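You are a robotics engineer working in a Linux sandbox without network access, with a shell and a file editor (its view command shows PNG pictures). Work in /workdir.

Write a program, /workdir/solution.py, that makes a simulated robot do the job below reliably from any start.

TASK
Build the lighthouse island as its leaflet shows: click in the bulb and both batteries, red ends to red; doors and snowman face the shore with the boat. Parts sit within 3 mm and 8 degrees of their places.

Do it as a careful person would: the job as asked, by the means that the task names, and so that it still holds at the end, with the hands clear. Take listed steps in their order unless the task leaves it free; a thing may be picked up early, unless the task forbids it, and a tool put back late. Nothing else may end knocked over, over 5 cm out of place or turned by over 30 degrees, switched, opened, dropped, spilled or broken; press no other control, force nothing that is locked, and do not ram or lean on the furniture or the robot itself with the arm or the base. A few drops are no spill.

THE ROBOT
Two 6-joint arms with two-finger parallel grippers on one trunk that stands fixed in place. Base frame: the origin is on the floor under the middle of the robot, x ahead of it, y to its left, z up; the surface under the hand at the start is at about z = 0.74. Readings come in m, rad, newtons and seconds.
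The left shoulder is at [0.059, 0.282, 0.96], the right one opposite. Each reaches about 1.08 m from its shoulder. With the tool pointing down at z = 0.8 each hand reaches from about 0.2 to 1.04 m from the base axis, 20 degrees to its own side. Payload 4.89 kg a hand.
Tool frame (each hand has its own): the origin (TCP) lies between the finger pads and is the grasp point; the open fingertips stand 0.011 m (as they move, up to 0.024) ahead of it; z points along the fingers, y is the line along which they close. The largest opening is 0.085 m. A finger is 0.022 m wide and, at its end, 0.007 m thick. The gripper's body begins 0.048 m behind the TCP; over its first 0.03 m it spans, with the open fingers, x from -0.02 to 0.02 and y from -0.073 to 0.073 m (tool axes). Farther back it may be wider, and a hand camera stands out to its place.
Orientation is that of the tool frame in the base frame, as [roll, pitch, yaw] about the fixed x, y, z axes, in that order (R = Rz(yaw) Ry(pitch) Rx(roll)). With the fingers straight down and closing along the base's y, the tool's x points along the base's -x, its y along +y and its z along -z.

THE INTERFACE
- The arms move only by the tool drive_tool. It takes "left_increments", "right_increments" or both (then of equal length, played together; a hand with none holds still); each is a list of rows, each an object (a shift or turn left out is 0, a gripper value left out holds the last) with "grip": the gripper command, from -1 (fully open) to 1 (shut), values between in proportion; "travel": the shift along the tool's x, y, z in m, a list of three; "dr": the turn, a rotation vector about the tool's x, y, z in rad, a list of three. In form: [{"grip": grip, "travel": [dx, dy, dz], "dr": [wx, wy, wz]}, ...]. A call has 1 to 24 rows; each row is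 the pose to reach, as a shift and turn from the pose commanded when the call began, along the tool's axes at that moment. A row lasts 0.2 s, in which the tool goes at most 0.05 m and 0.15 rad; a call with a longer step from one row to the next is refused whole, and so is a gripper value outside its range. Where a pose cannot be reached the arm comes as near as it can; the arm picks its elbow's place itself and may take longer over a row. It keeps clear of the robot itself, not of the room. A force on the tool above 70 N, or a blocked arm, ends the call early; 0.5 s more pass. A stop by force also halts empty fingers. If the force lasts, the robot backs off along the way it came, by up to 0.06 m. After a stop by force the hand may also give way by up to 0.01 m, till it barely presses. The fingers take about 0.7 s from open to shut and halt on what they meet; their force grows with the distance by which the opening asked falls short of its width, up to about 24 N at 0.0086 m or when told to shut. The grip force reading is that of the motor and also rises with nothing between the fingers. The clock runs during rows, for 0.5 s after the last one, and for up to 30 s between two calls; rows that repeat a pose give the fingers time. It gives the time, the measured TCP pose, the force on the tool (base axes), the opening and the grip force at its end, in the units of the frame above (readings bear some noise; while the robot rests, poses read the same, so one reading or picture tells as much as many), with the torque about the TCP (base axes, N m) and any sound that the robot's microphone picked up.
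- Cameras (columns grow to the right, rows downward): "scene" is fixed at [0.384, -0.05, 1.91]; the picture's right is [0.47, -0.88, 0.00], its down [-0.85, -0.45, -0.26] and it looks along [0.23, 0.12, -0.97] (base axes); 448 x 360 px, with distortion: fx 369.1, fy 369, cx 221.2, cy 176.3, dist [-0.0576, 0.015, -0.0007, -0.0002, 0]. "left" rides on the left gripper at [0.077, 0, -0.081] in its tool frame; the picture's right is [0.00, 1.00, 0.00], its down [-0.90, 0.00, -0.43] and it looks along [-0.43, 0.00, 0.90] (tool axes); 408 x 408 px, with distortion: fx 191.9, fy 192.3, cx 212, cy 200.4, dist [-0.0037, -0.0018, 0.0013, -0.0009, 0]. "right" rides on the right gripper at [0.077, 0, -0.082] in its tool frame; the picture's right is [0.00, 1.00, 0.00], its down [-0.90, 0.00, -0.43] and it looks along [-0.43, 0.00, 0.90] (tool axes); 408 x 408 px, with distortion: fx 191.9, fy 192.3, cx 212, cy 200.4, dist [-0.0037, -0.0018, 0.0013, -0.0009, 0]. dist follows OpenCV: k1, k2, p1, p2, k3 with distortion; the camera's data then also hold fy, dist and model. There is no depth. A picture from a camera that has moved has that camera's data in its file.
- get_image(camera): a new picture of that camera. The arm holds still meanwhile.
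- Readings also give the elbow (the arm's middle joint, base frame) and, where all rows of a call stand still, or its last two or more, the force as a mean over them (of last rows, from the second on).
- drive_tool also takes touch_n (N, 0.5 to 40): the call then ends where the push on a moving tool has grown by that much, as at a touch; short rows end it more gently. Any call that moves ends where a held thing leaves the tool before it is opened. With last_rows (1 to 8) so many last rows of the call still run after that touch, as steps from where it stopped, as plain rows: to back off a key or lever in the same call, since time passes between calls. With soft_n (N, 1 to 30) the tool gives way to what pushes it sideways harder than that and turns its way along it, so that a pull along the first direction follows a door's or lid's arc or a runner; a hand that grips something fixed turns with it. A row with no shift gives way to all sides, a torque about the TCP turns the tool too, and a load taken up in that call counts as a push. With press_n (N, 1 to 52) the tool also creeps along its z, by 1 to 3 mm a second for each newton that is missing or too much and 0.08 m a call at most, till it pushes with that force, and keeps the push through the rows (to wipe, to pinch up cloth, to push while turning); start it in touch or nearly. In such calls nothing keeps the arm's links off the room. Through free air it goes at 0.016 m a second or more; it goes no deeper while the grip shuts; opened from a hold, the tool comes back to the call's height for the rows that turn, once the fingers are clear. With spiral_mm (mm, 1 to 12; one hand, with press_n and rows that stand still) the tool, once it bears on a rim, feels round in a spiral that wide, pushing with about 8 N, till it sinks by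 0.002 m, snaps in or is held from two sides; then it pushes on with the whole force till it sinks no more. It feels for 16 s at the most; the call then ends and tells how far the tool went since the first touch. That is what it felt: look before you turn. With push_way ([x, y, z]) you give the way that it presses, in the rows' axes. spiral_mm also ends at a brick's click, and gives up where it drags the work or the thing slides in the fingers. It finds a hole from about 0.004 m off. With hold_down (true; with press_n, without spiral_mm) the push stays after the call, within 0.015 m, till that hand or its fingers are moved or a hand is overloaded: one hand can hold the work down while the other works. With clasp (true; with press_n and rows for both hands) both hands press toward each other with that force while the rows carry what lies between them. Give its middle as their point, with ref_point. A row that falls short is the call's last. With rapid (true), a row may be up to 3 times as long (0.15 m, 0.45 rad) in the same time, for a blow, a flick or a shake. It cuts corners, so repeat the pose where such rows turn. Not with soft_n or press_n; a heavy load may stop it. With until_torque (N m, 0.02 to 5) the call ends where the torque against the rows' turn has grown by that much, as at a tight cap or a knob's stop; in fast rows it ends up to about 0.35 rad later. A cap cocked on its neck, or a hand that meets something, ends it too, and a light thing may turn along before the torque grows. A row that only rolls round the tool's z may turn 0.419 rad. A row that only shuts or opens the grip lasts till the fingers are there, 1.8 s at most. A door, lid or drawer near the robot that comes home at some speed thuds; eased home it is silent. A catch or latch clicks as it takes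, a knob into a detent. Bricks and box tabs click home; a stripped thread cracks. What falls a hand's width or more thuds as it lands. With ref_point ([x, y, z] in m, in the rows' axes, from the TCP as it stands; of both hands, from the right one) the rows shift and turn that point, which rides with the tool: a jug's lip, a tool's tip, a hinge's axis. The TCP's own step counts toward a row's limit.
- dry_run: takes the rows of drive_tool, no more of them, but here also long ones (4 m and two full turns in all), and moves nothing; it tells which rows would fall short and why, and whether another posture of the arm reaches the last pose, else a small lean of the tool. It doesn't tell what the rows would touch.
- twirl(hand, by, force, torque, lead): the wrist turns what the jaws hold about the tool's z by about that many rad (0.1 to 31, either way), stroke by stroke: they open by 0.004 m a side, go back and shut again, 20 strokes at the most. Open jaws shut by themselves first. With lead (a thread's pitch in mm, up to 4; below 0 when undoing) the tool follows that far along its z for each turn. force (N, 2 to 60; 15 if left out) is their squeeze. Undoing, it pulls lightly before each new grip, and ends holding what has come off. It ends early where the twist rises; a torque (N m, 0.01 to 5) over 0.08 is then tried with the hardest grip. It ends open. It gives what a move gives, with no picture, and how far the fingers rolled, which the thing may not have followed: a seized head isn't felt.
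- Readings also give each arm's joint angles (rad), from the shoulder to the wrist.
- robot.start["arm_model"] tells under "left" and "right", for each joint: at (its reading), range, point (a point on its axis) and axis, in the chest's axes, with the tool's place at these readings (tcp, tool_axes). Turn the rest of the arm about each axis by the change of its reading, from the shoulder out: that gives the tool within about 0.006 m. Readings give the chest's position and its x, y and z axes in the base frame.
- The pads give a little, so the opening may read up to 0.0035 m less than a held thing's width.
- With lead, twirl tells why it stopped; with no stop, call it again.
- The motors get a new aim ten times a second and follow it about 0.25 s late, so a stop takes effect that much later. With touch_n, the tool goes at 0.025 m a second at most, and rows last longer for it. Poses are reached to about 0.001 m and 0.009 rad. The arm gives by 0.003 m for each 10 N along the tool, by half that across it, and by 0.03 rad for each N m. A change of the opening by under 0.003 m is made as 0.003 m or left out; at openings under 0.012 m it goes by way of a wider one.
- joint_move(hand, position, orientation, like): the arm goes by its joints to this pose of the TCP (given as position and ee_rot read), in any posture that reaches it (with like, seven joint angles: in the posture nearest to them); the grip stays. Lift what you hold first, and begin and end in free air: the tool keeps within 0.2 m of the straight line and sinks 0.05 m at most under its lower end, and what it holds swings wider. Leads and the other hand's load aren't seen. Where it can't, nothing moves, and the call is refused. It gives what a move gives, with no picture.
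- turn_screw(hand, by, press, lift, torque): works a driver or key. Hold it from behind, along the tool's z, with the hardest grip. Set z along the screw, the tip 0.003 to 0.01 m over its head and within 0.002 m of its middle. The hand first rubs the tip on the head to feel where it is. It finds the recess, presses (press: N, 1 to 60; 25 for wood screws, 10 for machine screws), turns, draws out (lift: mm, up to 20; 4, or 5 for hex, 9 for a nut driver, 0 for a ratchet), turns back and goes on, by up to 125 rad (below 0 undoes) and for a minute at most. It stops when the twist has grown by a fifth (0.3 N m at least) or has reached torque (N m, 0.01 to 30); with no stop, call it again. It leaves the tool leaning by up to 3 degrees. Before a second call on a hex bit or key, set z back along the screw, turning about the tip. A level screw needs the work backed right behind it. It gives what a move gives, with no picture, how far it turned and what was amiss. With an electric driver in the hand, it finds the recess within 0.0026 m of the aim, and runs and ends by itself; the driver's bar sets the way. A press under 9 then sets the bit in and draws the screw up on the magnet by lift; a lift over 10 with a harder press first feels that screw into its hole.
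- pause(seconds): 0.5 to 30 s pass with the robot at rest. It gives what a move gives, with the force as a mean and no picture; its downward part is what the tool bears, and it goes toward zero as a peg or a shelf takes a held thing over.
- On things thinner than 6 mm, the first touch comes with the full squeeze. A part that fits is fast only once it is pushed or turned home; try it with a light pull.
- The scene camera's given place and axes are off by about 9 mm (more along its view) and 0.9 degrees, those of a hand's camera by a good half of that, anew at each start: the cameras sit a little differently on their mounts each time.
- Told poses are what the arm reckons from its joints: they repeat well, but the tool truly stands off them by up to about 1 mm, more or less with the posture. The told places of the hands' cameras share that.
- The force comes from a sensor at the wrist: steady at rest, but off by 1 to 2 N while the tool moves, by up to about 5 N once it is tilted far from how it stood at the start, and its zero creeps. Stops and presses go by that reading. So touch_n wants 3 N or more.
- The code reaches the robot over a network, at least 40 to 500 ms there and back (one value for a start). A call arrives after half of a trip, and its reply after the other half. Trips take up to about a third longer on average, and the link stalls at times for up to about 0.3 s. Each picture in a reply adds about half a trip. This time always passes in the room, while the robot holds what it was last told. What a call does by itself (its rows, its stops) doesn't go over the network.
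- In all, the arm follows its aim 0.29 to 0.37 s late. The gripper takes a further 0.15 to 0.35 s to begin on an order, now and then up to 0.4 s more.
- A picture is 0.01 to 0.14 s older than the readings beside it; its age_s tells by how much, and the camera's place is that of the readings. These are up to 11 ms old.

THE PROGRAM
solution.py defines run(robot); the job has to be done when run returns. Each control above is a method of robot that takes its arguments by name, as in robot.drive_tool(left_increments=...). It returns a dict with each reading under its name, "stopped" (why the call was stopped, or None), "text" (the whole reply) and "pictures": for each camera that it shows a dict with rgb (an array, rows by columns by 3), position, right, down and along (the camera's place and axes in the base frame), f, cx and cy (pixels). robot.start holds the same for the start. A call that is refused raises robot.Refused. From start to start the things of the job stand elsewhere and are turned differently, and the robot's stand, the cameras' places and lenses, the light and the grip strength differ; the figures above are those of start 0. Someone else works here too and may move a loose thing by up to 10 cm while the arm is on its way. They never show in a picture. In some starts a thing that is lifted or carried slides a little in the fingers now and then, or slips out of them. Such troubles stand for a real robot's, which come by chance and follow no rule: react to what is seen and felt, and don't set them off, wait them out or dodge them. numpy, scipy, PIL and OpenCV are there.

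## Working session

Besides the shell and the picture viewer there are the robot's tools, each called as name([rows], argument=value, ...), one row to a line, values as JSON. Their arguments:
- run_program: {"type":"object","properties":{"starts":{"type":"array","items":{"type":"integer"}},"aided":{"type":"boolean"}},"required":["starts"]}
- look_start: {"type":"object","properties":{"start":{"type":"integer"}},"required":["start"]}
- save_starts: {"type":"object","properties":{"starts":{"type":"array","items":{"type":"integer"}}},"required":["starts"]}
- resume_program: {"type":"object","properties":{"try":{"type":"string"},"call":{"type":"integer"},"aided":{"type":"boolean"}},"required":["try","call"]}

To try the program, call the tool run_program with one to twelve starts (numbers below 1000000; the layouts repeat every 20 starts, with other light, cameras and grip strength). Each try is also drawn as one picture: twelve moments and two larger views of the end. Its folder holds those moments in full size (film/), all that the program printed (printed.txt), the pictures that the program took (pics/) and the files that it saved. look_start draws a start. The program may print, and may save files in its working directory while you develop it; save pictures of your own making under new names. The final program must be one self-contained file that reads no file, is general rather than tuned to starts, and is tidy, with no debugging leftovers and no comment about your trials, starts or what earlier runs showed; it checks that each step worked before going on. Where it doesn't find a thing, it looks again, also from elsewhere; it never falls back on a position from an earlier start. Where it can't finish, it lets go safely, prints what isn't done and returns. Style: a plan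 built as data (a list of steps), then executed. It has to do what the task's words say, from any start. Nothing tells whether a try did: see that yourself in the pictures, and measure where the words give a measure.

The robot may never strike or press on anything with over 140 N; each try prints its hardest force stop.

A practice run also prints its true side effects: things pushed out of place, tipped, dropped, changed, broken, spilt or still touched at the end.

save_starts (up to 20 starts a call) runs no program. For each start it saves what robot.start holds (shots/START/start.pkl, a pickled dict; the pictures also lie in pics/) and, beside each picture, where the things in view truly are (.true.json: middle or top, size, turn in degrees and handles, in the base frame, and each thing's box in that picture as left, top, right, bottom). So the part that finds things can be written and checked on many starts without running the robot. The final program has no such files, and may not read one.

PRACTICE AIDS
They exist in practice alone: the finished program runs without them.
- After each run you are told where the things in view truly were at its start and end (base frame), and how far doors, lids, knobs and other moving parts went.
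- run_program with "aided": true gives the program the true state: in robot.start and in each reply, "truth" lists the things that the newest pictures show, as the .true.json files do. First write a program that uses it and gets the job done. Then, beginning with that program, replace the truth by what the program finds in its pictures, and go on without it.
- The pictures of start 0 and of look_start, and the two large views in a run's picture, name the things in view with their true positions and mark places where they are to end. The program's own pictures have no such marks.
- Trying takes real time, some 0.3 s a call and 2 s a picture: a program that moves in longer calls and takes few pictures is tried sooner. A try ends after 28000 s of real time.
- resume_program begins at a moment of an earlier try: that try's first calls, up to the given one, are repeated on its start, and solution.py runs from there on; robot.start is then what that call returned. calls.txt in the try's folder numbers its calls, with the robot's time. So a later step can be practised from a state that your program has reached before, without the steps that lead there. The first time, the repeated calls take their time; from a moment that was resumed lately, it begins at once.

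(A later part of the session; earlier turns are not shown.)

```bash
cd /workdir && cat src/a_geom.py src/b_parts.py
```

```text
"""Builds the lighthouse island in the order of its leaflet.

The hand cameras are calibrated on the island, the parts are found by matching
their shapes, and each is fetched, measured in the hand, set in by touch and
checked in a picture. Shapes are given in millimetres, poses in metres.
"""
from collections import Counter, namedtuple
from dataclasses import dataclass, replace
from functools import cached_property, lru_cache
from itertools import islice, product

import cv2
import numpy as np
from scipy.optimize import least_squares
from scipy.spatial.transform import Rotation

MM = 1e-3
DEG = np.pi / 180
DEGREES = np.arange(360) * DEG
UP = np.array([0.0, 0.0, 1.0])
TABLE = 0.74
SAND = TABLE + 0.024
WORK_HALF_WIDTH = 0.58
TRACE = []  # dev
def trace(*a): TRACE.append(' '.join(np.array2string(np.asarray(x, float), precision=2, suppress_small=True) if isinstance(x, (np.ndarray, float, np.floating)) else str(x) for x in a))  # dev


# ---------------------------------------------------------------- poses

def unit(v):
    v = np.asarray(v, float)
    return v / np.maximum(np.linalg.norm(v, axis=-1, keepdims=True), 1e-12)


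def wrap(angle):
    return (angle + np.pi) % (2 * np.pi) - np.pi


def frame(place=(0, 0, 0), axes=None, yaw=0.0):
    pose = np.eye(4)
    pose[:3, 3] = place
    c, s = np.cos(yaw), np.sin(yaw)
    pose[:3, :3] = [[c, -s, 0], [s, c, 0], [0, 0, 1]] if axes is None else axes
    return pose


def twist(x):
    """The pose for a shift and a rotation vector."""
    return frame(x[:3], cv2.Rodrigues(np.array(x[3:6], float))[0])


def untwist(pose):
    return np.r_[pose[:3, 3], Rotation.from_matrix(pose[:3, :3]).as_rotvec()]


def inverse(pose):
    return frame(-pose[:3, :3].T @ pose[:3, 3], pose[:3, :3].T)


def apply(pose, points):
    return np.asarray(points, float) @ pose[:3, :3].T + pose[:3, 3]


def shifted(pose, by):
    return frame(pose[:3, 3] + by, pose[:3, :3])


def yaw_of(pose):
    return np.arctan2(-pose[0, 1], pose[1, 1])


def angle_between(a, b):
    return np.arccos(np.clip(unit(a) @ unit(b), -1, 1))


def gap(a, b):
    return np.linalg.norm(a[:3, 3] - b[:3, 3])


# ---------------------------------------------------------------- shapes

def skin(loops, colours):
    """A surface over anticlockwise loops of points, with a colour for each band."""
    n = len(loops[0])
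    i = np.arange(n)
    j = (i + 1) % n
    if isinstance(colours, str):
        colours = [colours] * (len(loops) - 1)
    faces = [np.r_[np.c_[i, j, j + n], np.c_[i, j + n, i + n]] + k * n for k in range(len(loops) - 1)]
    return np.concatenate(loops), np.concatenate(faces), np.repeat(colours, 2 * n)


def loft(outlines, colours):
    return skin([np.c_[xy, np.full(len(xy), z)] for xy, z in outlines], colours)


def lathe(profile, colours, n=32, at=(0, 0)):
    a = np.arange(n) * 2 * np.pi / n
    circle = np.c_[np.cos(a), np.sin(a)] * (1 + (np.pi / n) ** 2 / 3)
    return loft([(at + r * circle, z) for r, z in profile], colours)


def disc(r, z0, z1, colour, at=(0, 0), n=16):
    return lathe([(0, z0), (r, z0), (r, z1), (0, z1)], colour, n, at)


def prism(outline, z0, z1, colour):
    xy = np.array(outline, float)
    a, b = xy[1] - xy[0], xy[2] - xy[1]
    xy = xy if a[0] * b[1] > a[1] * b[0] else xy[::-1]
    middle = np.tile(xy.mean(0), (len(xy), 1))
    return loft([(middle, z0), (xy, z0), (xy, z1), (middle, z1)], colour)


def rectangle(x0, x1, y0, y1):
    return np.array([(x0, y0), (x1, y0), (x1, y1), (x0, y1)], float)


def box(x0, x1, y0, y1, z0, z1, colour):
    return prism(rectangle(x0, x1, y0, y1), z0, z1, colour)


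def moved(piece, pose):
    return (apply(pose, piece[0]),) + piece[1:]


Z_TO_X = frame(axes=[[0, 0, 1], [1, 0, 0], [0, 1, 0]])


class Mesh:
    """Coloured triangles. A clear thing shows by its hoops instead: radius, height, bright (1) or dark (-1)."""

    def __init__(self, pieces, hoops=()):
        around = np.arange(36) * 10 * DEG
        self.hoops = np.array([(r * MM * np.cos(a), r * MM * np.sin(a), z * MM, shade)
                               for r, z, shade in hoops for a in around]).reshape(-1, 4)
        self.points = np.concatenate([p[0] for p in pieces]) * MM
        starts = np.cumsum([0] + [len(p[0]) for p in pieces])
        owner = np.repeat(np.arange(len(pieces)), np.diff(starts))
        _, first, same = np.unique(np.c_[np.round(self.points * 1e6) + 0.0, owner], axis=0,
                                   return_index=True, return_inverse=True)
        faces = first[same.ravel()][np.concatenate([p[1] + s for p, s in zip(pieces, starts)])]
        a, b, c = self.points[faces.T]
        normals = np.cross(b - a, c - a)
        real = np.linalg.norm(normals, axis=1) > 1e-12
        self.faces, self.normals = faces[real], unit(normals[real])
        self.colours = np.concatenate([p[2] for p in pieces])[real]
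        self.opaque = self.colours != "glass"
        sides = {}
        for k, face in enumerate(self.faces.tolist()):
            for ends in zip(face, face[1:] + face[:1]):
                sides.setdefault((min(ends), max(ends)), []).append(k)
        self.edges = np.array(list(sides))
        self.sides = np.array([(s[0], s[-1]) for s in sides.values()])
        p, q = self.sides.T
        self.sharp = ((self.normals[p] * self.normals[q]).sum(1) < 0.8) | (self.colours[p] != self.colours[q])
        self.sharp |= p == q
        self.middle = (self.points.min(0) + self.points.max(0)) / 2

    @cached_property
    def cloud(self):
        """Points along all edges, thinned to one in 5 mm."""
        a, b = self.points[self.edges.T]
        points = np.concatenate([self.points] + [a + share * (b - a) for share in np.linspace(0, 1, 16)[1:-1]])
        return points[np.unique(np.floor(points / (5 * MM)), axis=0, return_index=True)[1]]

    @cached_property
    def coat(self):
        """Points all over the faces, less than 2 mm apart."""
        def shares(a, b):
            return np.linspace(0, 1, 2 + int(np.linalg.norm(b - a) / (1.4 * MM)))[:, None]

        points = []
        for corners in self.points[self.faces]:
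            lengths = np.linalg.norm(np.roll(corners, 1, 0) - np.roll(corners, 2, 0), axis=1)
            a, b, c = corners[np.argsort(lengths)]
            points.append((a + shares(a, b)[:, None] * (b + shares(b, c) * (c - b) - a)).reshape(-1, 3))
        return np.concatenate(points)

    def facing(self, eye):
        """Which faces the eye has the front of; glass is looked through."""
        return (((eye - self.points[self.faces[:, 0]]) * self.normals).sum(1) > 0) & self.opaque

    def cast(self, eye, rays):
        """How far each unit ray from the eye goes till it meets a face, and which."""
        front = np.flatnonzero(self.facing(eye))
        if not len(front):
            return np.full(len(rays), np.inf), np.zeros(len(rays), int)
        a, b, c = self.points[self.faces[front].T] - eye
        ab, bc, ca = (rays @ np.cross(p, q).T for p, q in ((a, b), (b, c), (c, a)))
        volume = (np.cross(a, b) * c).sum(1)
        depth = np.where((ab <= 0) & (bc <= 0) & (ca <= 0), volume / np.minimum(ab + bc + ca, -1e-15), np.inf)
        return depth.min(1), front[depth.argmin(1)]

    def hides(self, pose, eye, points):
        ways = (points - eye) @ pose[:3, :3]
        return self.cast(apply(inverse(pose), eye), unit(ways))[0] < np.linalg.norm(ways, axis=1) - 0.6 * MM


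# ---------------------------------------------------------------- the kit

def octagon(x, y, cut):
    half = np.array([(x - cut, -y), (x, cut - y), (x, y - cut), (x - cut, y)])
    return np.r_[half, -half]


def slab(x, y, cut, z0, z1, r, colour):
    """An octagonal slab whose top edge is rounded."""
    bends = [(r - r * np.cos(a), z1 - r + r * np.sin(a)) for a in np.arange(4) * 30 * DEG]
    outlines = [(octagon(x - k, y - k, cut - 0.586 * k), z) for k, z in [(0, z0), *bends]]
    return loft(outlines + [(np.zeros((8, 2)), z1)], colour)


def island_mesh():
    pieces = [slab(139.4, 74.3, 27.4, 0.3, 12.5, 9, "blue"), slab(132.9, 69, 28, 12.5, 23.6, 5.2, "sand"),
              disc(23.35, 24, 29.3, "white", (-85, 18), 32), box(-13.3, 57.3, 1.75, 54.25, 24, 29.9, "dark")]
    for y in (13.5, 42.5):
        pieces += [box(48.2, 51.1, y - 4.7, y + 4.7, 30, 40.9, "red"),
                   box(-7, -4.2, y - 4.7, y + 4.7, 30, 40.9, "white")]
        pieces += [box(13.2, 30.8, y + s * 7.5, y + s * 10.4, 30, 37.1, "dark") for s in (1, -1)]
    pieces += [disc(3.95, 24, 31.4, "sand", at) for at in ((106, 36), (100, -38), (-80, -46))]
    pieces += [box(x - 3.75, x + 3.75, -46 + s * 10.65, -46 + s * 14.35, 24, 29.2, "brown")
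               for x in (4, -16) for s in (1, -1)]
    return Mesh(pieces + [box(-32.9, -29.1, -50.75, -41.25, 24, 29.2, "brown")])


def ring_mesh(r, colour):
    return Mesh([lathe([(0, 0), (r, 0), (r - 2.3, 26), (r - 7.7, 26), (r - 7.7, 31.8), (r - 8.9, 33), (0, 33)],
                       colour)])


def battery_mesh():
    body = lathe([(0, -24.7), (6.8, -24.7), (6.8, 10.9), (6.8, 24.5), (0, 24.5)], ["blue", "blue", "red", "red"], 20)
    return Mesh([moved(body, Z_TO_X)])


def cottage_mesh():
    outer, inner = rectangle(-39, 39, -30, 30), rectangle(-36, 36, -27, 27)
    return Mesh([loft([(inner, 0), (outer, 0), (outer, 37.6), (inner, 37.6), (inner, 0)], "mint")])


def roof_mesh():
    return Mesh([box(-35.3, 35.3, -26.4, 26.4, 0, 7.5, "white"),
                 moved(prism([(-34.2, 7.5), (34.2, 7.5), (0, 26.5)], -43, 43, "red"), Z_TO_X),
                 box(-7.9, 7.9, -7.9, 7.9, 22, 43.3, "white")])


def gallery_mesh():
    return Mesh([lathe([(0, 0), (18, 0), (26.9, 8), (26.9, 12), (20.6, 12), (20.6, 16.6), (17.4, 16.6), (17.4, 12),
                        (0, 12)], "dark"),
                 lathe([(0, 12), (3.4, 12), (3.4, 18.8), (2.4, 19.8), (0, 19.8)], "yellow", 12),
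                 lathe([(25.1, 19.7), (26.5, 19.7), (26.5, 21.1), (25.1, 21.1), (25.1, 19.7)], "glass")])


def bulb_mesh():
    return Mesh([lathe([(0, 0), (6.4, 0), (6.4, 11.2), (5.7, 11.21), (7.2, 15.2), (6.1, 21.1), (2, 25.2), (0, 25.2)],
                       ["green"] * 3 + ["yellow"] * 4, 20)])


def pane_mesh():
    return Mesh([lathe([(14.3, 0), (17, 0), (17, 36), (14.3, 36), (14.3, 0)], "glass")],
                [(16.1, 0.4, 1), (16, 7, -1), (16, 27.2, -1), (15.6, 36.1, 1)])


def dome_mesh():
    return Mesh([lathe([(0, 0), (13.3, 0), (13.3, 6.7), (19.9, 6.7), (19.9, 9.7), (14.2, 16), (5.9, 20.5),
                        (5.9, 29.2), (3, 34), (0, 34)], "red")])


def trunk_mesh():
    return Mesh([lathe([(0, 0), (12, 0), (6.7, 14), (6.1, 63.8), (4, 63.8), (4, 71.6), (3, 72.6), (0, 72.6)],
                       "brown", 20)])


def crown_mesh():
    stations = ((7.5, 2.6, 12.2), (11.9, 5.1, 14.9), (21.2, 5.4, 11.3), (28.7, 0.5, 1.3))
    leaf = skin([np.array([(r, -w, z - 0.6), (r, w, z - 0.6), (r, w, z), (r, -w, z)]) for r, w, z in stations],
                "green")
    stem = lathe([(0, 0), (8.1, 0), (8.1, 10.6), (6.7, 11.6), (6.6, 25.6), (2.8, 28.8), (0, 28.8)], "green", 16)
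    return Mesh([moved(leaf, frame(yaw=k * 2 * np.pi / 7)) for k in range(7)] + [stem])


def snowman_mesh():
    return Mesh([lathe([(0, 0), (12, 0), (14, 6.7), (12.1, 14.8), (6.9, 18.9), (9.7, 23.3), (9.5, 27.1), (8.6, 30.4),
                        (5.7, 34.1), (6.8, 36.7), (6.8, 41.1), (6.9, 43.7), (5.9, 43.7), (1.2, 51.5), (1.8, 53),
                        (0, 54.6)], ["sand"] * 10 + ["white", "white", "red", "white", "white"], 20)])


def boat_mesh():
    def deck(k):
        return np.array([(k - 30, k - 11.9), (9.1 - 0.3 * k, k - 13.9), (31.3 - 2 * k, 0),
                         (9.1 - 0.3 * k, 13.9 - k), (k - 30, 11.9 - k)])
    keel = np.array([(-26.3, -8.7), (8.3, -8.7), (20.5, 0), (8.3, 8.7), (-26.3, 8.7)])
    hull = loft([(0 * keel, 0), (keel, 0), (deck(0.5), 13.9), (deck(0), 15.4), (deck(1.4), 15.4), (0 * keel, 15.4)],
                ["navy", "navy", "white", "white", "navy"])
    return Mesh([hull, box(-3.8, 7.9, -4.9, 4.9, 15.4, 21.5, "green"), box(-21, -7.1, -6.6, 6.6, 15.4, 25.3, "red")])


@dataclass(frozen=True)
class Grip:
    """Fingers across `width` with their ends at `tips`, no corner of them under `floor`.

    Only a final grip serves to set the part in; the others serve to put it down better."""
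    width: float
    tips: tuple
    floor: float
    yaws: tuple = tuple(range(0, 360, 15))
    leans: tuple = (0, 10, -10, 20, -20, 30, -30)
    final: bool = True


@dataclass(frozen=True, eq=False)
class Rest:
    """A way to lie on the table: the grips there, the part's pose over its spot, and its symmetry seen from above."""
    grips: tuple
    pose: np.ndarray
    turns: int

    @property
    def finals(self):
        return [grip for grip in self.grips if grip.final]


@dataclass(frozen=True)
class Front:
    """Marks on a part's -y side (radius, height, bearing, angle to the plain wall beside) and their contrast.

    They count as found when they show with the share `sure` of that contrast."""
    marks: tuple
    tone: int
    contrast: float
    sure: float


@dataclass(frozen=True, eq=False)
class Kind:
    """A sort of part, its usual rest first. Its shape is the same after 1 / `symmetry` of a turn, or any turn for 0."""
    name: str
    mesh: Mesh
    colour: str
    symmetry: int
    rests: tuple
    front: Front = None

    @property
    def upright(self):
        return next(rest for rest in self.rests if rest.pose[2, 2] > 0.99)

    @property
    def alike(self):
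        """After which whole degrees of turn its shape is the same."""
        return np.arange(360) % (360 // (self.symmetry or 360)) == 0


def toppled(mesh, dip, width, height):
    """Lying with its top toward +x and `dip` degrees down, to be taken `height` from its foot and stood up."""
    pose = twist((0, 0, 0, 0, (90 + dip) * DEG, 0))
    points = apply(pose, mesh.points)
    pose = shifted(pose, -np.array([points[:, 0].max() / 2, 0, points[:, 2].min()]))
    x, _, z = apply(pose, height * MM * UP) / MM
    return Rest((Grip(width, (x, 0, max(z - 8, 6)), 1.2, (180,), (30, 20), False),), pose, 1)


def with_far(*grips):
    """The grips, and each once more with the leans that fetch a part from the end of the arm's reach."""
    return *grips, *(replace(grip, leans=(30, -30, 42, -42), final=False) for grip in grips)


def standing(name, mesh, colour, symmetry, *grips, front=None, topples=None):
    fallen = [toppled(mesh, *topples)] if topples else []
    return Kind(name, mesh, colour, symmetry, (Rest(with_far(*grips), np.eye(4), symmetry), *fallen), front)


def ring(name, r, colour, front=None):
    return standing(name, ring_mesh(r, colour), colour, 0, Grip(2 * r - 1.8, (0, 0, 8), 3), front=front)


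ENDWISE, CROSSWISE = (0, 180), (90, 270)
LEAFLET = Mesh([loft([(rectangle(x, x + 3, -214, 214), 5 + 1.555 * x) for x in (0, 172)], "white")])
ISLAND = standing("island", island_mesh(), "sand", 1)
BATTERY = Kind("battery", battery_mesh(), "red", 1, (
    Rest(with_far(Grip(13.7, (0, 0, 3.5), 1.5, ENDWISE),
                  *(Grip(49.2, (0, y, 2), 1.5, CROSSWISE, final=False) for y in (6, -6))),
         frame((0, 0, 6.85 * MM)), 1),))
COTTAGE = standing("cottage", cottage_mesh(), "mint", 2, Grip(60, (0, 0, 20), 10, ENDWISE),
                   Grip(78, (0, 0, 20), 10, CROSSWISE, final=False),
                   front=Front(((30.3, 8, 0, 24), (30.3, 14, 0, 24), (30.3, 25, 0, 24)), 1, 0.7, 0.5))
ROOF = standing("roof", roof_mesh(), "red", 2, Grip(15.8, (0, 0, 26), 23.5, ENDWISE),
                Grip(15.8, (0, 0, 28.5), 24, CROSSWISE))
WIDEST = ring("widest ring", 29, "red",
              Front(tuple((29.3, z, bearing, 22) for z in (8, 14) for bearing in (-6, 0, 6)), 1, -0.6, 0.55))
WIDE = ring("wide ring", 26.8, "white")
MEDIUM = ring("medium ring", 24.6, "red")
NARROW = ring("narrow ring", 22.4, "white")
NARROWEST = ring("narrowest ring", 20.2, "red")
GALLERY = standing("gallery", gallery_mesh(), "dark", 0, Grip(53.6, (0, 0, 4), 2))
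BULB = Kind("bulb", bulb_mesh(), "yellow", 0, (
    Rest((Grip(14, (7.6, 0, 1.1), 1.1, (180,), (0, 5)), Grip(14, (5, 0, 3.3), 1, (180,), (12,)),
          *with_far(Grip(14, (2.6, 0, 1.5), 1.2, ENDWISE, (0, 10, -10), False),
                    Grip(25.2, (0, 0, 1.5), 1.2, CROSSWISE, (0,), False))),
         frame((-12.6 * MM, 0, 7 * MM)) @ Z_TO_X, 1),
    Rest((Grip(14, (0, 0, 10), 9.5, leans=(0,)),), np.eye(4), 0)))
PANE = standing("pane", pane_mesh(), "glass", 0, Grip(33, (0, 0, 15), 12), topples=(0, 33, 24))
DOME = standing("dome", dome_mesh(), "red", 0, Grip(11.5, (0, 0, 21.5), 18.5))
TRUNK = standing("palm trunk", trunk_mesh(), "brown", 0, Grip(13, (0, 0, 42), 30), topples=(5, 13, 42))
CROWN = standing("palm crown", crown_mesh(), "green", 7, Grip(14, (0, 0, 17), 16))
SNOWMAN = standing("snowman", snowman_mesh(), "sand", 0, Grip(18.4, (0, 0, 21), 17.5), topples=(11, 18.4, 29),
                   front=Front(((13.2, 11.5, 0, 15), (9.9, 25.3, 0, 20), (6.9, 38.3, 22, 26), (6.9, 38.3, -22, 26)),
                               0, -0.3, 0.75))
BOAT = standing("boat", boat_mesh(), "red", 1, Grip(25.6, (-4, 0, 9.5), 8.5, ENDWISE),
                Grip(59, (0, 0, 8), 3, CROSSWISE, final=False))


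# ---------------------------------------------------------------- the hand

LENS = twist([0.077, 0, -0.0812, 0, -0.4446, 0]) @ frame(yaw=90 * DEG)
OPEN = 0.0853


def tip_length(opening):
    """How far the fingertips stand ahead of the TCP; they swing on links."""
    return np.sqrt(0.0575 ** 2 - (opening / 2 - 0.0057) ** 2) - 0.033


@lru_cache(maxsize=None)
def gripper_mesh(opening_mm):
    """The gripper as it hides things from its camera, with a small margin."""
    h, t = opening_mm / 2, tip_length(opening_mm * MM) / MM
    links = ((11.5, [(h - 0.6, t + 0.5), (h - 0.6, t - 38), (h + 8.5, t - 38), (h + 8.5, t + 0.5)]),
             (8, [(h + 7, t - 2), (h + 7, t - 38), (h + 16, t - 38), (h + 14.5, t - 12)]),
             (14, [(h + 1, t - 37), (h + 1, t - 50), (h + 26, t - 58), (h + 32, t - 47), (h + 15, t - 35)]),
             (19.5, [(h + 1, t - 43), (5, -75), (21, -84), (h + 15, t - 46)]),
             (12, [(h + 17, t - 52), (53, -82), (70, -78), (h + 33, t - 49)]))
    fingers = [moved(prism(np.array(outline) * (s, 1), -half, half, "dark"), Z_TO_X)
               for half, outline in links for s in (1, -1)]
    return Mesh(fingers + [box(-16, 16, -22, 22, -75, -48, "dark"), box(-30, 30, -45, 45, -75, -62, "dark")])


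@lru_cache(maxsize=None)
def hand_cloud(opening_mm):
    """Points all over the gripper, its camera and its stem, in the tool frame."""
    rest = Mesh([disc(39, -200, -66, "dark", n=10), box(60, 102, -16, 16, -116, -72, "dark"),
                 box(35, 85, -10, 10, -135, -95, "dark")])
    return np.r_[gripper_mesh(opening_mm).cloud, rest.cloud]
```

```bash
cd /workdir && cat src/c_view.py src/d_find.py
```

```text
# ---------------------------------------------------------------- pictures

# Brightness, red to green and blue to green, as logarithms relative to the table's: middles and spreads.
COLOURS = {
    "table": ((-0.1, 0.0, 0.0), (0.4, 0.035, 0.03)),
    "glass": ((0.1, 0.0, -0.02), (0.3, 0.04, 0.03)),
    "white": ((0.2, 0.15, -0.09), (0.3, 0.045, 0.035)),
    "dark": ((-0.8, 0.14, -0.07), (0.35, 0.05, 0.04)),
    "sand": ((-0.15, 0.26, -0.33), (0.3, 0.05, 0.06)),
    "brown": ((-0.6, 0.39, -0.37), (0.3, 0.07, 0.09)),
    "red": ((-0.5, 0.85, -0.08), (0.45, 0.25, 0.08)),
    "green": ((-0.65, -0.35, -0.33), (0.4, 0.13, 0.1)),
    "yellow": ((-0.25, 0.33, -0.78), (0.3, 0.07, 0.2)),
    "mint": ((-0.1, -0.11, -0.08), (0.4, 0.045, 0.03)),
    "navy": ((-0.8, 0.05, 0.05), (0.3, 0.08, 0.06)),
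    "blue": ((-0.75, -0.22, 0.08), (0.3, 0.08, 0.04)),
}
CHANNEL = {name: k for k, name in enumerate(COLOURS)}
Outline = namedtuple("Outline", "points pixels normals weight telling shade")


class View:
    """One picture of a hand camera, with the camera's true place."""

    def __init__(self, picture, mount, opening, tint=None):
        self.rgb = picture["rgb"].astype(np.float32)
        self.size = np.array(self.rgb.shape[1::-1])
        self.focal = np.array([picture["f"], picture.get("fy", picture["f"])])
        self.centre = np.array([picture["cx"], picture["cy"]])
        self.distortion = np.array(picture.get("dist", np.zeros(5)), float)
        axes = np.array([picture["right"], picture["down"], picture["along"]]).T
        self.told = frame(picture["position"], Rotation.from_matrix(axes).as_matrix())
        self.tool = self.told @ inverse(LENS)
        self.opening = opening
        self.mount(mount)
        self.tint = self.table_tint() if tint is None else tint

    def mount(self, offset):
        self.pose = self.told @ offset
        self.eye = self.pose[:3, 3]
        gripper = gripper_mesh(round(self.opening / MM))
        covered = np.zeros(self.rgb.shape[:2], np.uint8)
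        for face in self.pixels(apply(self.tool, gripper.points))[gripper.faces]:
            cv2.fillConvexPoly(covered, np.round(face).astype(np.int32), 1)
        self.free = cv2.dilate(covered, np.ones((5, 5))) == 0
        self.free[[0, 1, 2, -3, -2, -1]] = self.free[:, [0, 1, 2, -3, -2, -1]] = False

    def table_tint(self):
        ground = np.mgrid[-0.2:0.2:0.005, -0.2:0.2:0.005, 0:1].reshape(3, -1).T + (*self.eye[:2], TABLE)
        logs = np.log(self.rgb[self.cells(self.pixels(ground[self.sees(ground)]))] + 8)
        return np.median(logs[logs[:, 2] - logs[:, 0] > 0.5 * np.percentile(logs[:, 2] - logs[:, 0], 90)], axis=0)

    @cached_property
    def tones(self):
        logs = np.log(cv2.GaussianBlur(self.rgb, (3, 3), 0.6) + 8) - self.tint
        return np.dstack([logs.mean(2), logs[..., 0] - logs[..., 1], logs[..., 2] - logs[..., 1]])

    @cached_property
    def shares(self):
        """For each pixel, how much it is of each colour."""
        like = np.dstack([np.exp(-0.5 * (((self.tones - middle) / spread) ** 2).sum(2))
                          for middle, spread in COLOURS.values()])
        return like / (like[..., CHANNEL["glass"] + 1:].sum(2) + like[..., :2].max(2) + 0.01)[..., None]

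    @cached_property
    def plain(self):
        """Which pixels have the table's hue."""
        return np.abs(self.tones[..., 1:]).max(2) < 0.09

    @cached_property
    def ridges(self):
        """Thin bright (up to 1) and dark (down to -1) lines on things of the table's hue."""
        light = self.tones[..., 0].astype(np.float32)
        plain = cv2.erode((self.plain & self.free).astype(np.uint8), np.ones((3, 3)))
        return np.clip((light - cv2.GaussianBlur(light, (0, 0), 1.8)) / 0.025, -1, 1) * plain

    @cached_property
    def slopes(self):
        """The products of the colours' slopes across and down, evened out between faint and strong edges."""
        soft = cv2.GaussianBlur(self.rgb, (0, 0), 0.8)
        across, down = (cv2.Sobel(soft, cv2.CV_32F, *order) / 8 for order in ((1, 0), (0, 1)))
        products = np.dstack([(across * across).mean(2), 2 * (across * down).mean(2), (down * down).mean(2)])
        return products / (cv2.dilate(products[..., 0] + products[..., 2], np.ones((5, 5))) + 4)[..., None]

    def pixels(self, points):
        q = (points - self.eye) @ self.pose[:3, :3]
        x, y = (np.clip(q[..., k] / np.maximum(q[..., 2], MM), -2.5, 2.5) for k in (0, 1))
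        k1, k2, p1, p2, k3 = self.distortion
        r = x * x + y * y
        gain = 1 + r * (k1 + r * (k2 + r * k3))
        return np.stack([x * gain + 2 * p1 * x * y + p2 * (r + 2 * x * x),
                         y * gain + 2 * p2 * x * y + p1 * (r + 2 * y * y)], -1) * self.focal + self.centre

    def rays(self, pixels):
        flat = (np.asarray(pixels, float) - self.centre) / self.focal
        true = cv2.undistortPoints(flat.reshape(-1, 1, 2), np.eye(3), self.distortion)[:, 0]
        return unit(np.c_[true, np.ones(len(true))] @ self.pose[:3, :3].T)

    def on_level(self, pixels, z):
        rays = self.rays(pixels)
        return self.eye + rays * (z - self.eye[2]) / np.minimum(rays[:, 2:], -0.01)

    def cells(self, pixels):
        u, v = np.moveaxis(np.clip(np.round(pixels), 0, self.size - 1).astype(int), -1, 0)
        return v, u

    def sample(self, pixels):
        pixels = pixels.astype(np.float32)
        return cv2.remap(self.rgb, pixels[..., 0], pixels[..., 1], cv2.INTER_CUBIC, borderMode=cv2.BORDER_REPLICATE)

    def sees(self, points, covers=()):
        seen = self.free[self.cells(self.pixels(points))]
        for mesh, pose in covers:
            seen[seen] = ~mesh.hides(pose, self.eye, points[seen])
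        return seen

    def outline(self, mesh, pose, covers=(), spacing=2.5):
        """Points on what shows of the mesh's edges or hoops."""
        if len(mesh.hoops):
            points, shade = mesh.hoops[:, :3], mesh.hoops[:, 3]
            way = self.pixels(apply(pose, points + 0.01 * np.cross(UP, points))) - self.pixels(apply(pose, points))
            weight = telling = np.ones(len(points))
        else:
            first, second = mesh.facing(apply(inverse(pose), self.eye))[mesh.sides.T]
            shown = np.flatnonzero((first != second) | (mesh.sharp & first))
            start, end = self.pixels(apply(pose, mesh.points))[mesh.edges[shown].T]
            length = np.linalg.norm(end - start, axis=1)
            count = np.where(length < 0.5, 0, np.maximum(1, np.round(length / spacing))).astype(int)
            edge = np.repeat(np.arange(len(shown)), count)
            share = ((np.arange(len(edge)) - (np.cumsum(count) - count)[edge] + 0.5) / count[edge])[:, None]
            a, b = mesh.points[mesh.edges[shown[edge]].T]
            points, way, shade = a + share * (b - a), (end - start)[edge], np.zeros(len(edge))
            weight = length[edge] / count[edge] / spacing
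            telling = np.where((first != second)[shown[edge]] & self.rim(mesh, pose, points, way), 1, 0.3)
        seen = self.sees(apply(pose, points), [(mesh, pose), *covers])
        return Outline(points[seen], self.pixels(apply(pose, points[seen])), unit(way)[seen, ::-1] * (1, -1),
                       weight[seen], telling[seen], shade[seen])

    def rim(self, mesh, pose, points, ways):
        """Which points of an outline have the background on one side."""
        if not len(points):
            return np.zeros(0, bool)
        beside = self.pixels(apply(pose, points)) + np.array([1, -1])[:, None, None] * unit(ways)[:, ::-1] * (1, -1)
        depths = mesh.cast(apply(inverse(pose), self.eye), self.rays(beside.reshape(-1, 2)) @ pose[:3, :3])[0]
        return np.isinf(depths).reshape(2, -1).any(0)

    def snap(self, outline, reach):
        """The offset to the likeliest edge or line along each normal, and its contrast."""
        steps = np.arange(-reach - 2, reach + 2.01, 0.5)
        line = outline.pixels[:, None] + steps[:, None] * outline.normals[:, None]
        along = (outline.normals[:, ::-1] * (1, -1))[:, None]
        profile = sum(self.sample(line + k * along) for k in (-1, 0, 1)) / 3
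        slope = np.linalg.norm(profile[:, 4:-2] - profile[:, 2:-4], axis=2) / np.sqrt(3)
        ridge = (2 * profile[:, 3:-3] - profile[:, 6:] - profile[:, :-6]).mean(2)
        signal = np.where(outline.shade[:, None], np.maximum(ridge * outline.shade[:, None], 0), slope)
        before, here, after, steps = signal[:, :-2], signal[:, 1:-1], signal[:, 2:], steps[4:-4]
        merit = np.where((here >= before) & (here > after), np.sqrt(here) * np.exp(-1.4 * (steps / reach) ** 2), 0)
        best = np.arange(len(line)), merit.argmax(1)
        bend = np.minimum(before[best] - 2 * here[best] + after[best], -1e-6)
        found = merit[best] > 0
        return found * (steps[best[1]] + 0.25 * (before[best] - after[best]) / bend), found * here[best]

    def agreement(self, outline):
        if not len(outline.points):
            return 0.0
        offset, contrast = self.snap(outline, 2.5)
        weight = outline.weight * outline.telling
        return weight @ (np.exp(-(offset / 0.9) ** 2) * np.clip((contrast - 1.5) / 4, 0, 1)) / (weight.sum() + 2)

    def traced(self, mesh, pose):
        """The outline moved onto the picture's edges; a thing that keeps its place in the hand keeps them."""
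        outline = self.outline(mesh, pose)
        if not len(outline.points):
            return outline
        offset, contrast = self.snap(outline, 2.5)
        return outline._replace(pixels=outline.pixels + offset[:, None] * outline.normals,
                                weight=outline.weight * np.clip((contrast - 1.5) / 4, 0, 1))


def fit_edges(sights, spread, reaches):
    """Finds the numbers x, each about zero with its spread, that lay meshes on the edges in pictures.

    A sight is (view, mesh, covers, place), where place(x) gives the mesh's pose."""
    spread = np.asarray(spread, float)
    basis = np.diag(spread)[spread > 0]
    x = np.zeros(len(basis))
    for reach in reaches:
        misses, slopes, weights = [], [], []
        for view, mesh, covers, place in sights:
            outline = view.outline(mesh, place(x @ basis), covers)
            if len(outline.points):
                offset, contrast = view.snap(outline, reach)
                nudged = np.array([apply(place(x @ basis + 0.01 * b), outline.points) for b in basis])
                slopes.append(((view.pixels(nudged) - outline.pixels) * outline.normals).sum(2).T / 0.01)
                misses.append(offset)
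                weights.append(outline.weight * np.clip((contrast - 2.5) / 8, 0, 1))
        if not misses:
            break
        miss, slope, weight = np.concatenate(misses), np.concatenate(slopes), np.concatenate(weights)
        step = np.zeros(len(x))
        for scale in (1, 0.5, 0.3, 0.3, 0.3):
            trust = weight / (1 + ((slope @ step - miss) / (scale * reach)) ** 2) ** 2
            step = np.linalg.solve(slope.T @ (slope * trust[:, None]) + np.eye(len(x)), slope.T @ (trust * miss) - x)
        x += step
    return x @ basis


def refine(mesh, pose, views, spread, covers=(), reaches=(4, 3, 2, 1.5), pivot=None):
    """The pose fitted to the pictures; it shifts and turns along the pivot's axes."""
    pivot = frame(pose[:3, 3]) if pivot is None else pivot
    rest = inverse(pivot) @ pose

    def place(x):
        return pivot @ twist(x) @ rest

    return place(fit_edges([(view, mesh, covers, place) for view in views], spread, reaches))


def support(view, mesh, pose, covers=()):
    """How well the mesh's silhouette lies on edges of the picture, from 0 to 1."""
    return view.agreement(view.outline(mesh, pose, covers))


def firm_support(view, mesh, pose, covers=()):
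    """The lesser support of the edges that run along the mesh and across it; a shift either way shows in it."""
    outline = view.outline(mesh, pose, covers)
    along = unit(view.pixels(apply(pose, outline.points + (MM, 0, 0))) - outline.pixels)
    across = abs((along * outline.normals).sum(1)) > 0.5
    return min(view.agreement(outline._replace(weight=outline.weight * chosen)) for chosen in (across, ~across))


def edge_match(view, outline, poses):
    """For each pose, how well the outline's points then lie on edges that run their way."""
    cells = view.cells(view.pixels(outline.points @ poses[:, :3, :3].transpose(0, 2, 1) + poses[:, None, :3, 3]))
    x, y = outline.normals.T
    edge = (view.slopes[cells] * np.c_[x * x, x * y, y * y]).sum(2)
    weight = outline.weight * outline.telling
    return (np.where(outline.shade, view.ridges[cells] * outline.shade, edge) * view.free[cells]) @ weight / (
        weight.sum() + 2)


def locate(view, mesh, pose, pivot, ranges, covers=(), tries=3):
    """The likeliest poses, refined, within ranges of shift and turn along the pivot's axes."""
    ranges, rest = np.array(ranges, float), inverse(pivot) @ pose
    pitch = max(gap(view.pose, pose) / view.focal[0], ranges[:3].max() / 12)
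    size = np.linalg.norm(apply(rest, mesh.points), axis=1).max()
    counts = np.ceil(ranges / np.repeat((pitch, 2 * pitch / size), 3)).astype(int)
    steps = [np.linspace(-r, r, 2 * count + 1) for r, count in zip(ranges, counts)]
    shifts = np.array([frame(shift) for shift in product(*steps[:3])])
    found = []
    for turn in product(*steps[3:]):
        turned = twist((0, 0, 0, *turn)) @ rest
        poses = pivot @ shifts @ turned
        scores = edge_match(view, view.outline(mesh, pivot @ turned, covers, 4), poses)
        found += [(scores[k], poses[k]) for k in np.argsort(-scores)[:20]]
    best = []
    for _, pose in sorted(found, key=lambda f: -f[0]):
        if len(best) < tries and all(abs(untwist(inverse(other) @ pose) * np.repeat((1, size), 3)).max() > 2.5 * pitch
                                     for other in best):
            best.append(pose)
    return [refine(mesh, pose, [view], ranges / 2, covers, (2.5, 2, 1.5), pivot) for pose in best]
# ---------------------------------------------------------------- finding things

@dataclass(eq=False)
class Thing:
    """Something seen lying at a spot, which is a level frame on the surface under it."""
    kind: Kind
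    rest: Rest
    spot: np.ndarray
    score: float
    faced: bool = False

    def spans(self, places):
        """Which places lie within its bounds, seen from above."""
        points = apply(self.rest.pose, self.kind.mesh.points)[:, :2]
        local = apply(inverse(self.spot), places)[:, :2]
        return ((local > points.min(0) - 2 * MM) & (local < points.max(0) + 2 * MM)).all(1)

    def overlaps(self, other):
        return self.spans(other.spot[None, :3, 3])[0] or other.spans(self.spot[None, :3, 3])[0]

    @property
    def pose(self):
        return self.spot @ self.rest.pose

    @property
    def body(self):
        return self.kind.mesh, self.pose


class Stencil:
    """A grid of points on and round a mesh as a view has it, with the colours due there."""

    def __init__(self, view, kind, pose, n=14):
        mesh = kind.mesh
        corners = view.pixels(apply(pose, mesh.points))
        low, high = corners.min(0), corners.max(0)
        pitch = np.sqrt((high - low + 1).prod()) / n
        across, down = (np.arange(a - 2.5 * pitch, b + 2.5 * pitch, pitch) for a, b in zip(low, high))
        rays = view.rays(np.dstack(np.meshgrid(across, down)).reshape(-1, 2))
        depth, face = mesh.cast(apply(inverse(pose), view.eye), rays @ pose[:3, :3])
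        hit = np.isfinite(depth)
        near = cv2.dilate(hit.reshape(len(down), -1).astype(np.uint8), np.ones((5, 5))).ravel() > 0
        depth[~hit] = np.linalg.norm(apply(pose, mesh.middle) - view.eye)
        self.view, self.inside = view, hit[near]
        self.points = (view.eye + rays * depth[:, None])[near]
        self.channels = np.array([CHANNEL[c] for c in np.where(hit, mesh.colours[face], kind.colour)[near]], int)

    def match(self, points):
        """About 1 where the points have the colours due and the surroundings have not."""
        rows, columns = self.view.cells(self.view.pixels(points))
        share = self.view.shares[rows, columns, self.channels]
        worth = np.where(self.inside, (share - 0.2) / 0.8, -share) * self.view.free[rows, columns]
        return worth.sum(-1) / max(self.inside.sum(), 1)


@lru_cache(maxsize=16)
def seeds(view, colour, smallest=0.9):
    """The middles of the picture's patches of a colour, and their half widths, the widest first."""
    patch = (cv2.GaussianBlur(view.shares[..., CHANNEL[colour]], (3, 3), 0) > 0.4) & view.free
    depth = cv2.GaussianBlur(cv2.distanceTransform(patch.astype(np.uint8), cv2.DIST_L2, 5), (3, 3), 0)
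    rows, columns = np.nonzero((depth >= cv2.dilate(depth, np.ones((7, 7)))) & (depth > smallest))
    found = []
    for k in np.argsort(-depth[rows, columns]):
        pixel, half = np.array([columns[k], rows[k]], float), depth[rows[k], columns[k]]
        if all(np.linalg.norm(pixel - other) > 2 * size + 3 for other, size in found):
            found.append((pixel, half))
    return found


def settle(views, kind, rest, spot, span, turn):
    """The spot shifted by up to `span` and turned by up to `turn` till the colours agree best."""
    stencils = [Stencil(view, kind, spot @ rest.pose) for view in views]
    trials = np.array(list(product((0, -1, 1), (0, -1, 1), (0, -1, 1) if turn else (0,))))
    best, step = np.zeros(3), np.array([span, span, turn]) / 2
    for _ in range(5):
        moves = best + trials * step
        spots = np.array([frame(spot[:3, 3] + (x, y, 0), yaw=yaw_of(spot) + yaw) for x, y, yaw in moves])
        changes = spots @ inverse(spot)
        scores = sum(s.match(s.points @ changes[:, :3, :3].transpose(0, 2, 1) + changes[:, None, :3, 3])
                     for s in stencils) / len(stencils)
        best, step = moves[scores.argmax()], step * 0.55
    return scores.max(), spots[scores.argmax()]


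def hoop_match(view, mesh, pose, shifts):
    points = apply(pose, mesh.hoops[:, :3]) + shifts[:, None]
    return (view.ridges[view.cells(view.pixels(points))] * mesh.hoops[:, 3]).mean(1)


def rate(view, kind, pose, covers=()):
    """How surely the picture shows the kind in this pose, from 0 to 1. Sand on sand shows by its edges alone."""
    if len(kind.mesh.hoops):
        looks = 2.5 * hoop_match(view, kind.mesh, pose, np.zeros((1, 3)))[0]
    elif kind.colour == ISLAND.colour and apply(pose, kind.mesh.points)[:, 2].min() > SAND - 3 * MM:
        looks = 0.6
    else:
        stencil = Stencil(view, kind, pose)
        looks = stencil.match(stencil.points)
    return np.sqrt(np.clip(looks, 0, 1)) * support(view, kind.mesh, pose, covers)


def sharpen(view, kind, rest, spot, covers=(), reaches=(4, 3, 2, 1.5)):
    spread = (0.01, 0.01, 0, 0, 0, 0.3 * bool(rest.turns))
    pose = refine(kind.mesh, spot @ rest.pose, [view], spread, covers, reaches, spot)
    likelihood = 1 if rest is kind.rests[0] else 0.8
    return Thing(kind, rest, pose @ inverse(rest.pose), likelihood * rate(view, kind, pose, covers))


def search(views, kind, rest, place, span, yaws):
    """The best colour match for a kind near a place."""
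    turn = (yaws[1] - yaws[0]) / 2 if len(yaws) > 1 else 0
    return max((settle(views, kind, rest, frame(place, yaw=yaw), span, turn) for yaw in yaws), key=lambda m: m[0])


def yaws_of(rest, step):
    return np.arange(0, 360 / rest.turns - 1, step) * DEG if rest.turns else np.zeros(1)


def guesses(view, kind, rest, level, wanted):
    """Spots at a level where the picture may show the kind; `wanted` picks among places."""
    points = apply(rest.pose, kind.mesh.points)
    if len(kind.mesh.hoops):
        busy = cv2.blur(np.abs(view.ridges), (15, 15))
        pixels = np.argwhere(busy > 0.1 + np.median(busy[view.free]))[::2, ::-1]
        places = view.on_level(np.r_[pixels, [view.centre]], level + points[:, 2].max() / 2)
        places[:, 2] = level
        places = places[wanted(places)]
        for yaw in yaws_of(rest, 15) if len(places) else ():
            scores = hoop_match(view, kind.mesh, frame(yaw=yaw) @ rest.pose, places)
            if scores.max() > 0.15:
                yield frame(places[scores.argmax()], yaw=yaw)
        return
    height = 0.6 * points[kind.mesh.faces[kind.mesh.colours == kind.colour], 2].max()
    for pixel, _ in seeds(view, kind.colour):
        place = view.on_level([pixel], level + height) - height * UP
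        if wanted(place)[0]:
            span = np.linalg.norm(points[:, :2], axis=1).max()
            score, spot = search([view], kind, rest, place[0], span, yaws_of(rest, 45 if rest.turns < 4 else 26))
            if score > 0.25:
                yield spot


def front_scores(view, kind, pose, turns, covers=()):
    """For each turn of the part about its axis: how clearly its front shows, and how squarely it faces the eye."""
    r, z, bearing, beside = np.array(kind.front.marks).T
    angles = turns[:, None, None] + (bearing + np.array([[0], [-1], [1]]) * beside) * DEG
    points = apply(pose, np.stack([r * np.sin(angles), -r * np.cos(angles), z + 0 * angles], -1) * MM)
    pixels = view.pixels(points).reshape(len(turns), -1, 2).astype(np.float32)
    tone = cv2.remap(view.tones[..., kind.front.tone].astype(np.float32), pixels, None, cv2.INTER_LINEAR)
    tone = tone.reshape(angles.shape)
    clarity = np.clip((tone[:, :1] - tone[:, 1:]) / kind.front.contrast, -1, 1.5).mean((1, 2))
    eye = apply(inverse(pose), view.eye)
    square = np.cos(turns - np.arctan2(eye[0], -eye[1])) * (angle_between(eye, UP) > 22 * DEG)
    return clarity, square * view.sees(points.reshape(-1, 3), covers).reshape(len(turns), -1).all(1)


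def find_front(view, kind, pose, covers=()):
    """The turn at which the picture best shows the part's front, how clearly, and which turns are in plain view."""
    clarity, square = front_scores(view, kind, pose, DEGREES, covers)
    clarity = np.where((square > 0.55) & kind.alike, np.maximum(clarity, 0), 0)
    best = DEGREES[clarity.argmax()]
    weight = np.maximum(clarity - clarity.max() / 2, 0) * (abs(wrap(DEGREES - best)) < 20 * DEG)
    turn = wrap(best + weight @ wrap(DEGREES - best) / max(weight.sum(), 1e-9))
    trace("front", kind.name, clarity.max(), turn / DEG, square[clarity.argmax()])  # dev
    return turn, clarity.max(), square > 0.8


def is_bare(view, spot, covers):
    """Whether the picture shows nothing but table round the spot."""
    points = np.mgrid[-0.04:0.041:0.005, -0.04:0.041:0.005, 0:1].reshape(3, -1).T + spot[:3, 3]
    points = points[view.sees(points, covers)]
    return len(points) > 30 and view.plain[view.cells(view.pixels(points))].mean() > 0.9


def find_leaflet(views):
    """Where the leaflet's foot and lower corners part its paper from the table: score and pose."""
    def sheet(x, y):
        return x, y, 0.005 + 1.555 * x

    pairs = [(sheet(0.008, y), (-0.016, y, 0)) for y in np.linspace(-0.19, 0.19, 8)]
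    pairs += [(sheet(x, 0.202 * s), sheet(x, 0.228 * s)) for x in (0.008, 0.018, 0.028) for s in (1, -1)]
    places = np.mgrid[0.6:1.15:0.008, -0.4:0.4:0.008, 0:1].reshape(3, -1).T + TABLE * UP
    found = []
    for yaw in np.arange(-24, 25, 2) * DEG:
        points = apply(frame(yaw=yaw), pairs) + places[:, None, None]
        scores = 0
        for view in views:
            cells = view.cells(view.pixels(points))
            plain = view.plain[cells]
            scores += (view.free[cells].all(2) & plain[..., 1] & ~plain[..., 0]).mean(1) / len(views)
        found.append((scores.max(), frame(places[scores.argmax()], yaw=yaw)))
    score, pose = max(found, key=lambda f: f[0])
    return score, refine(LEAFLET, pose, views, (0.008, 0.008, 0, 0, 0, 0.03), reaches=(6, 4, 3, 2))


def find_island(views, places, yaws):
    """The island in several pictures, searched round the given places."""
    rest = ISLAND.rests[0]
    _, spot = max((search(views, ISLAND, rest, place, 0.14, yaws) for place in places), key=lambda m: m[0])
    return settle(views, ISLAND, rest, spot, 0.02, 6 * DEG)[1]


def calibrate(views, island):
    """How the camera that took these pictures of the island sits on its mount, and the island's pose."""
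    def placer(view):
        return lambda x: view.pose @ inverse(view.told @ mount @ twist(x[:6])) @ island @ twist(x[6:])

    def misses(x):
        return np.r_[np.concatenate([(view.pixels(apply(placer(view)(x * spread), marks)) - pixels).ravel()
                                     for view, pixels in zip(views, seen)]), x]

    mount = inverse(views[0].told) @ views[0].pose
    spread = np.array([0.005] * 3 + [0.012] * 3 + [0.01, 0.01, 0, 0, 0, 0.05])
    marks = np.c_[octagon(0.13, 0.07, 0.03), np.full(8, 0.022)]
    seen = []
    for view in views:
        pose = settle([view], ISLAND, ISLAND.rests[0], island, 0.02, 5 * DEG)[1]
        pose = refine(ISLAND.mesh, pose, [view], (0.01, 0.01, 0.01, 0.02, 0.02, 0.05), reaches=(7, 5, 4, 3, 2))
        seen.append(view.pixels(apply(pose, marks)))
    x = least_squares(misses, np.zeros(12), loss="soft_l1").x * spread
    for reaches in ((3, 2, 1.5, 1.5), ()):
        mount, island = mount @ twist(x[:6]), island @ twist(x[6:])
        for view in views:
            view.mount(mount)
        x = fit_edges([(view, ISLAND.mesh, (), placer(view)) for view in views], spread, reaches)
    return mount, island
```

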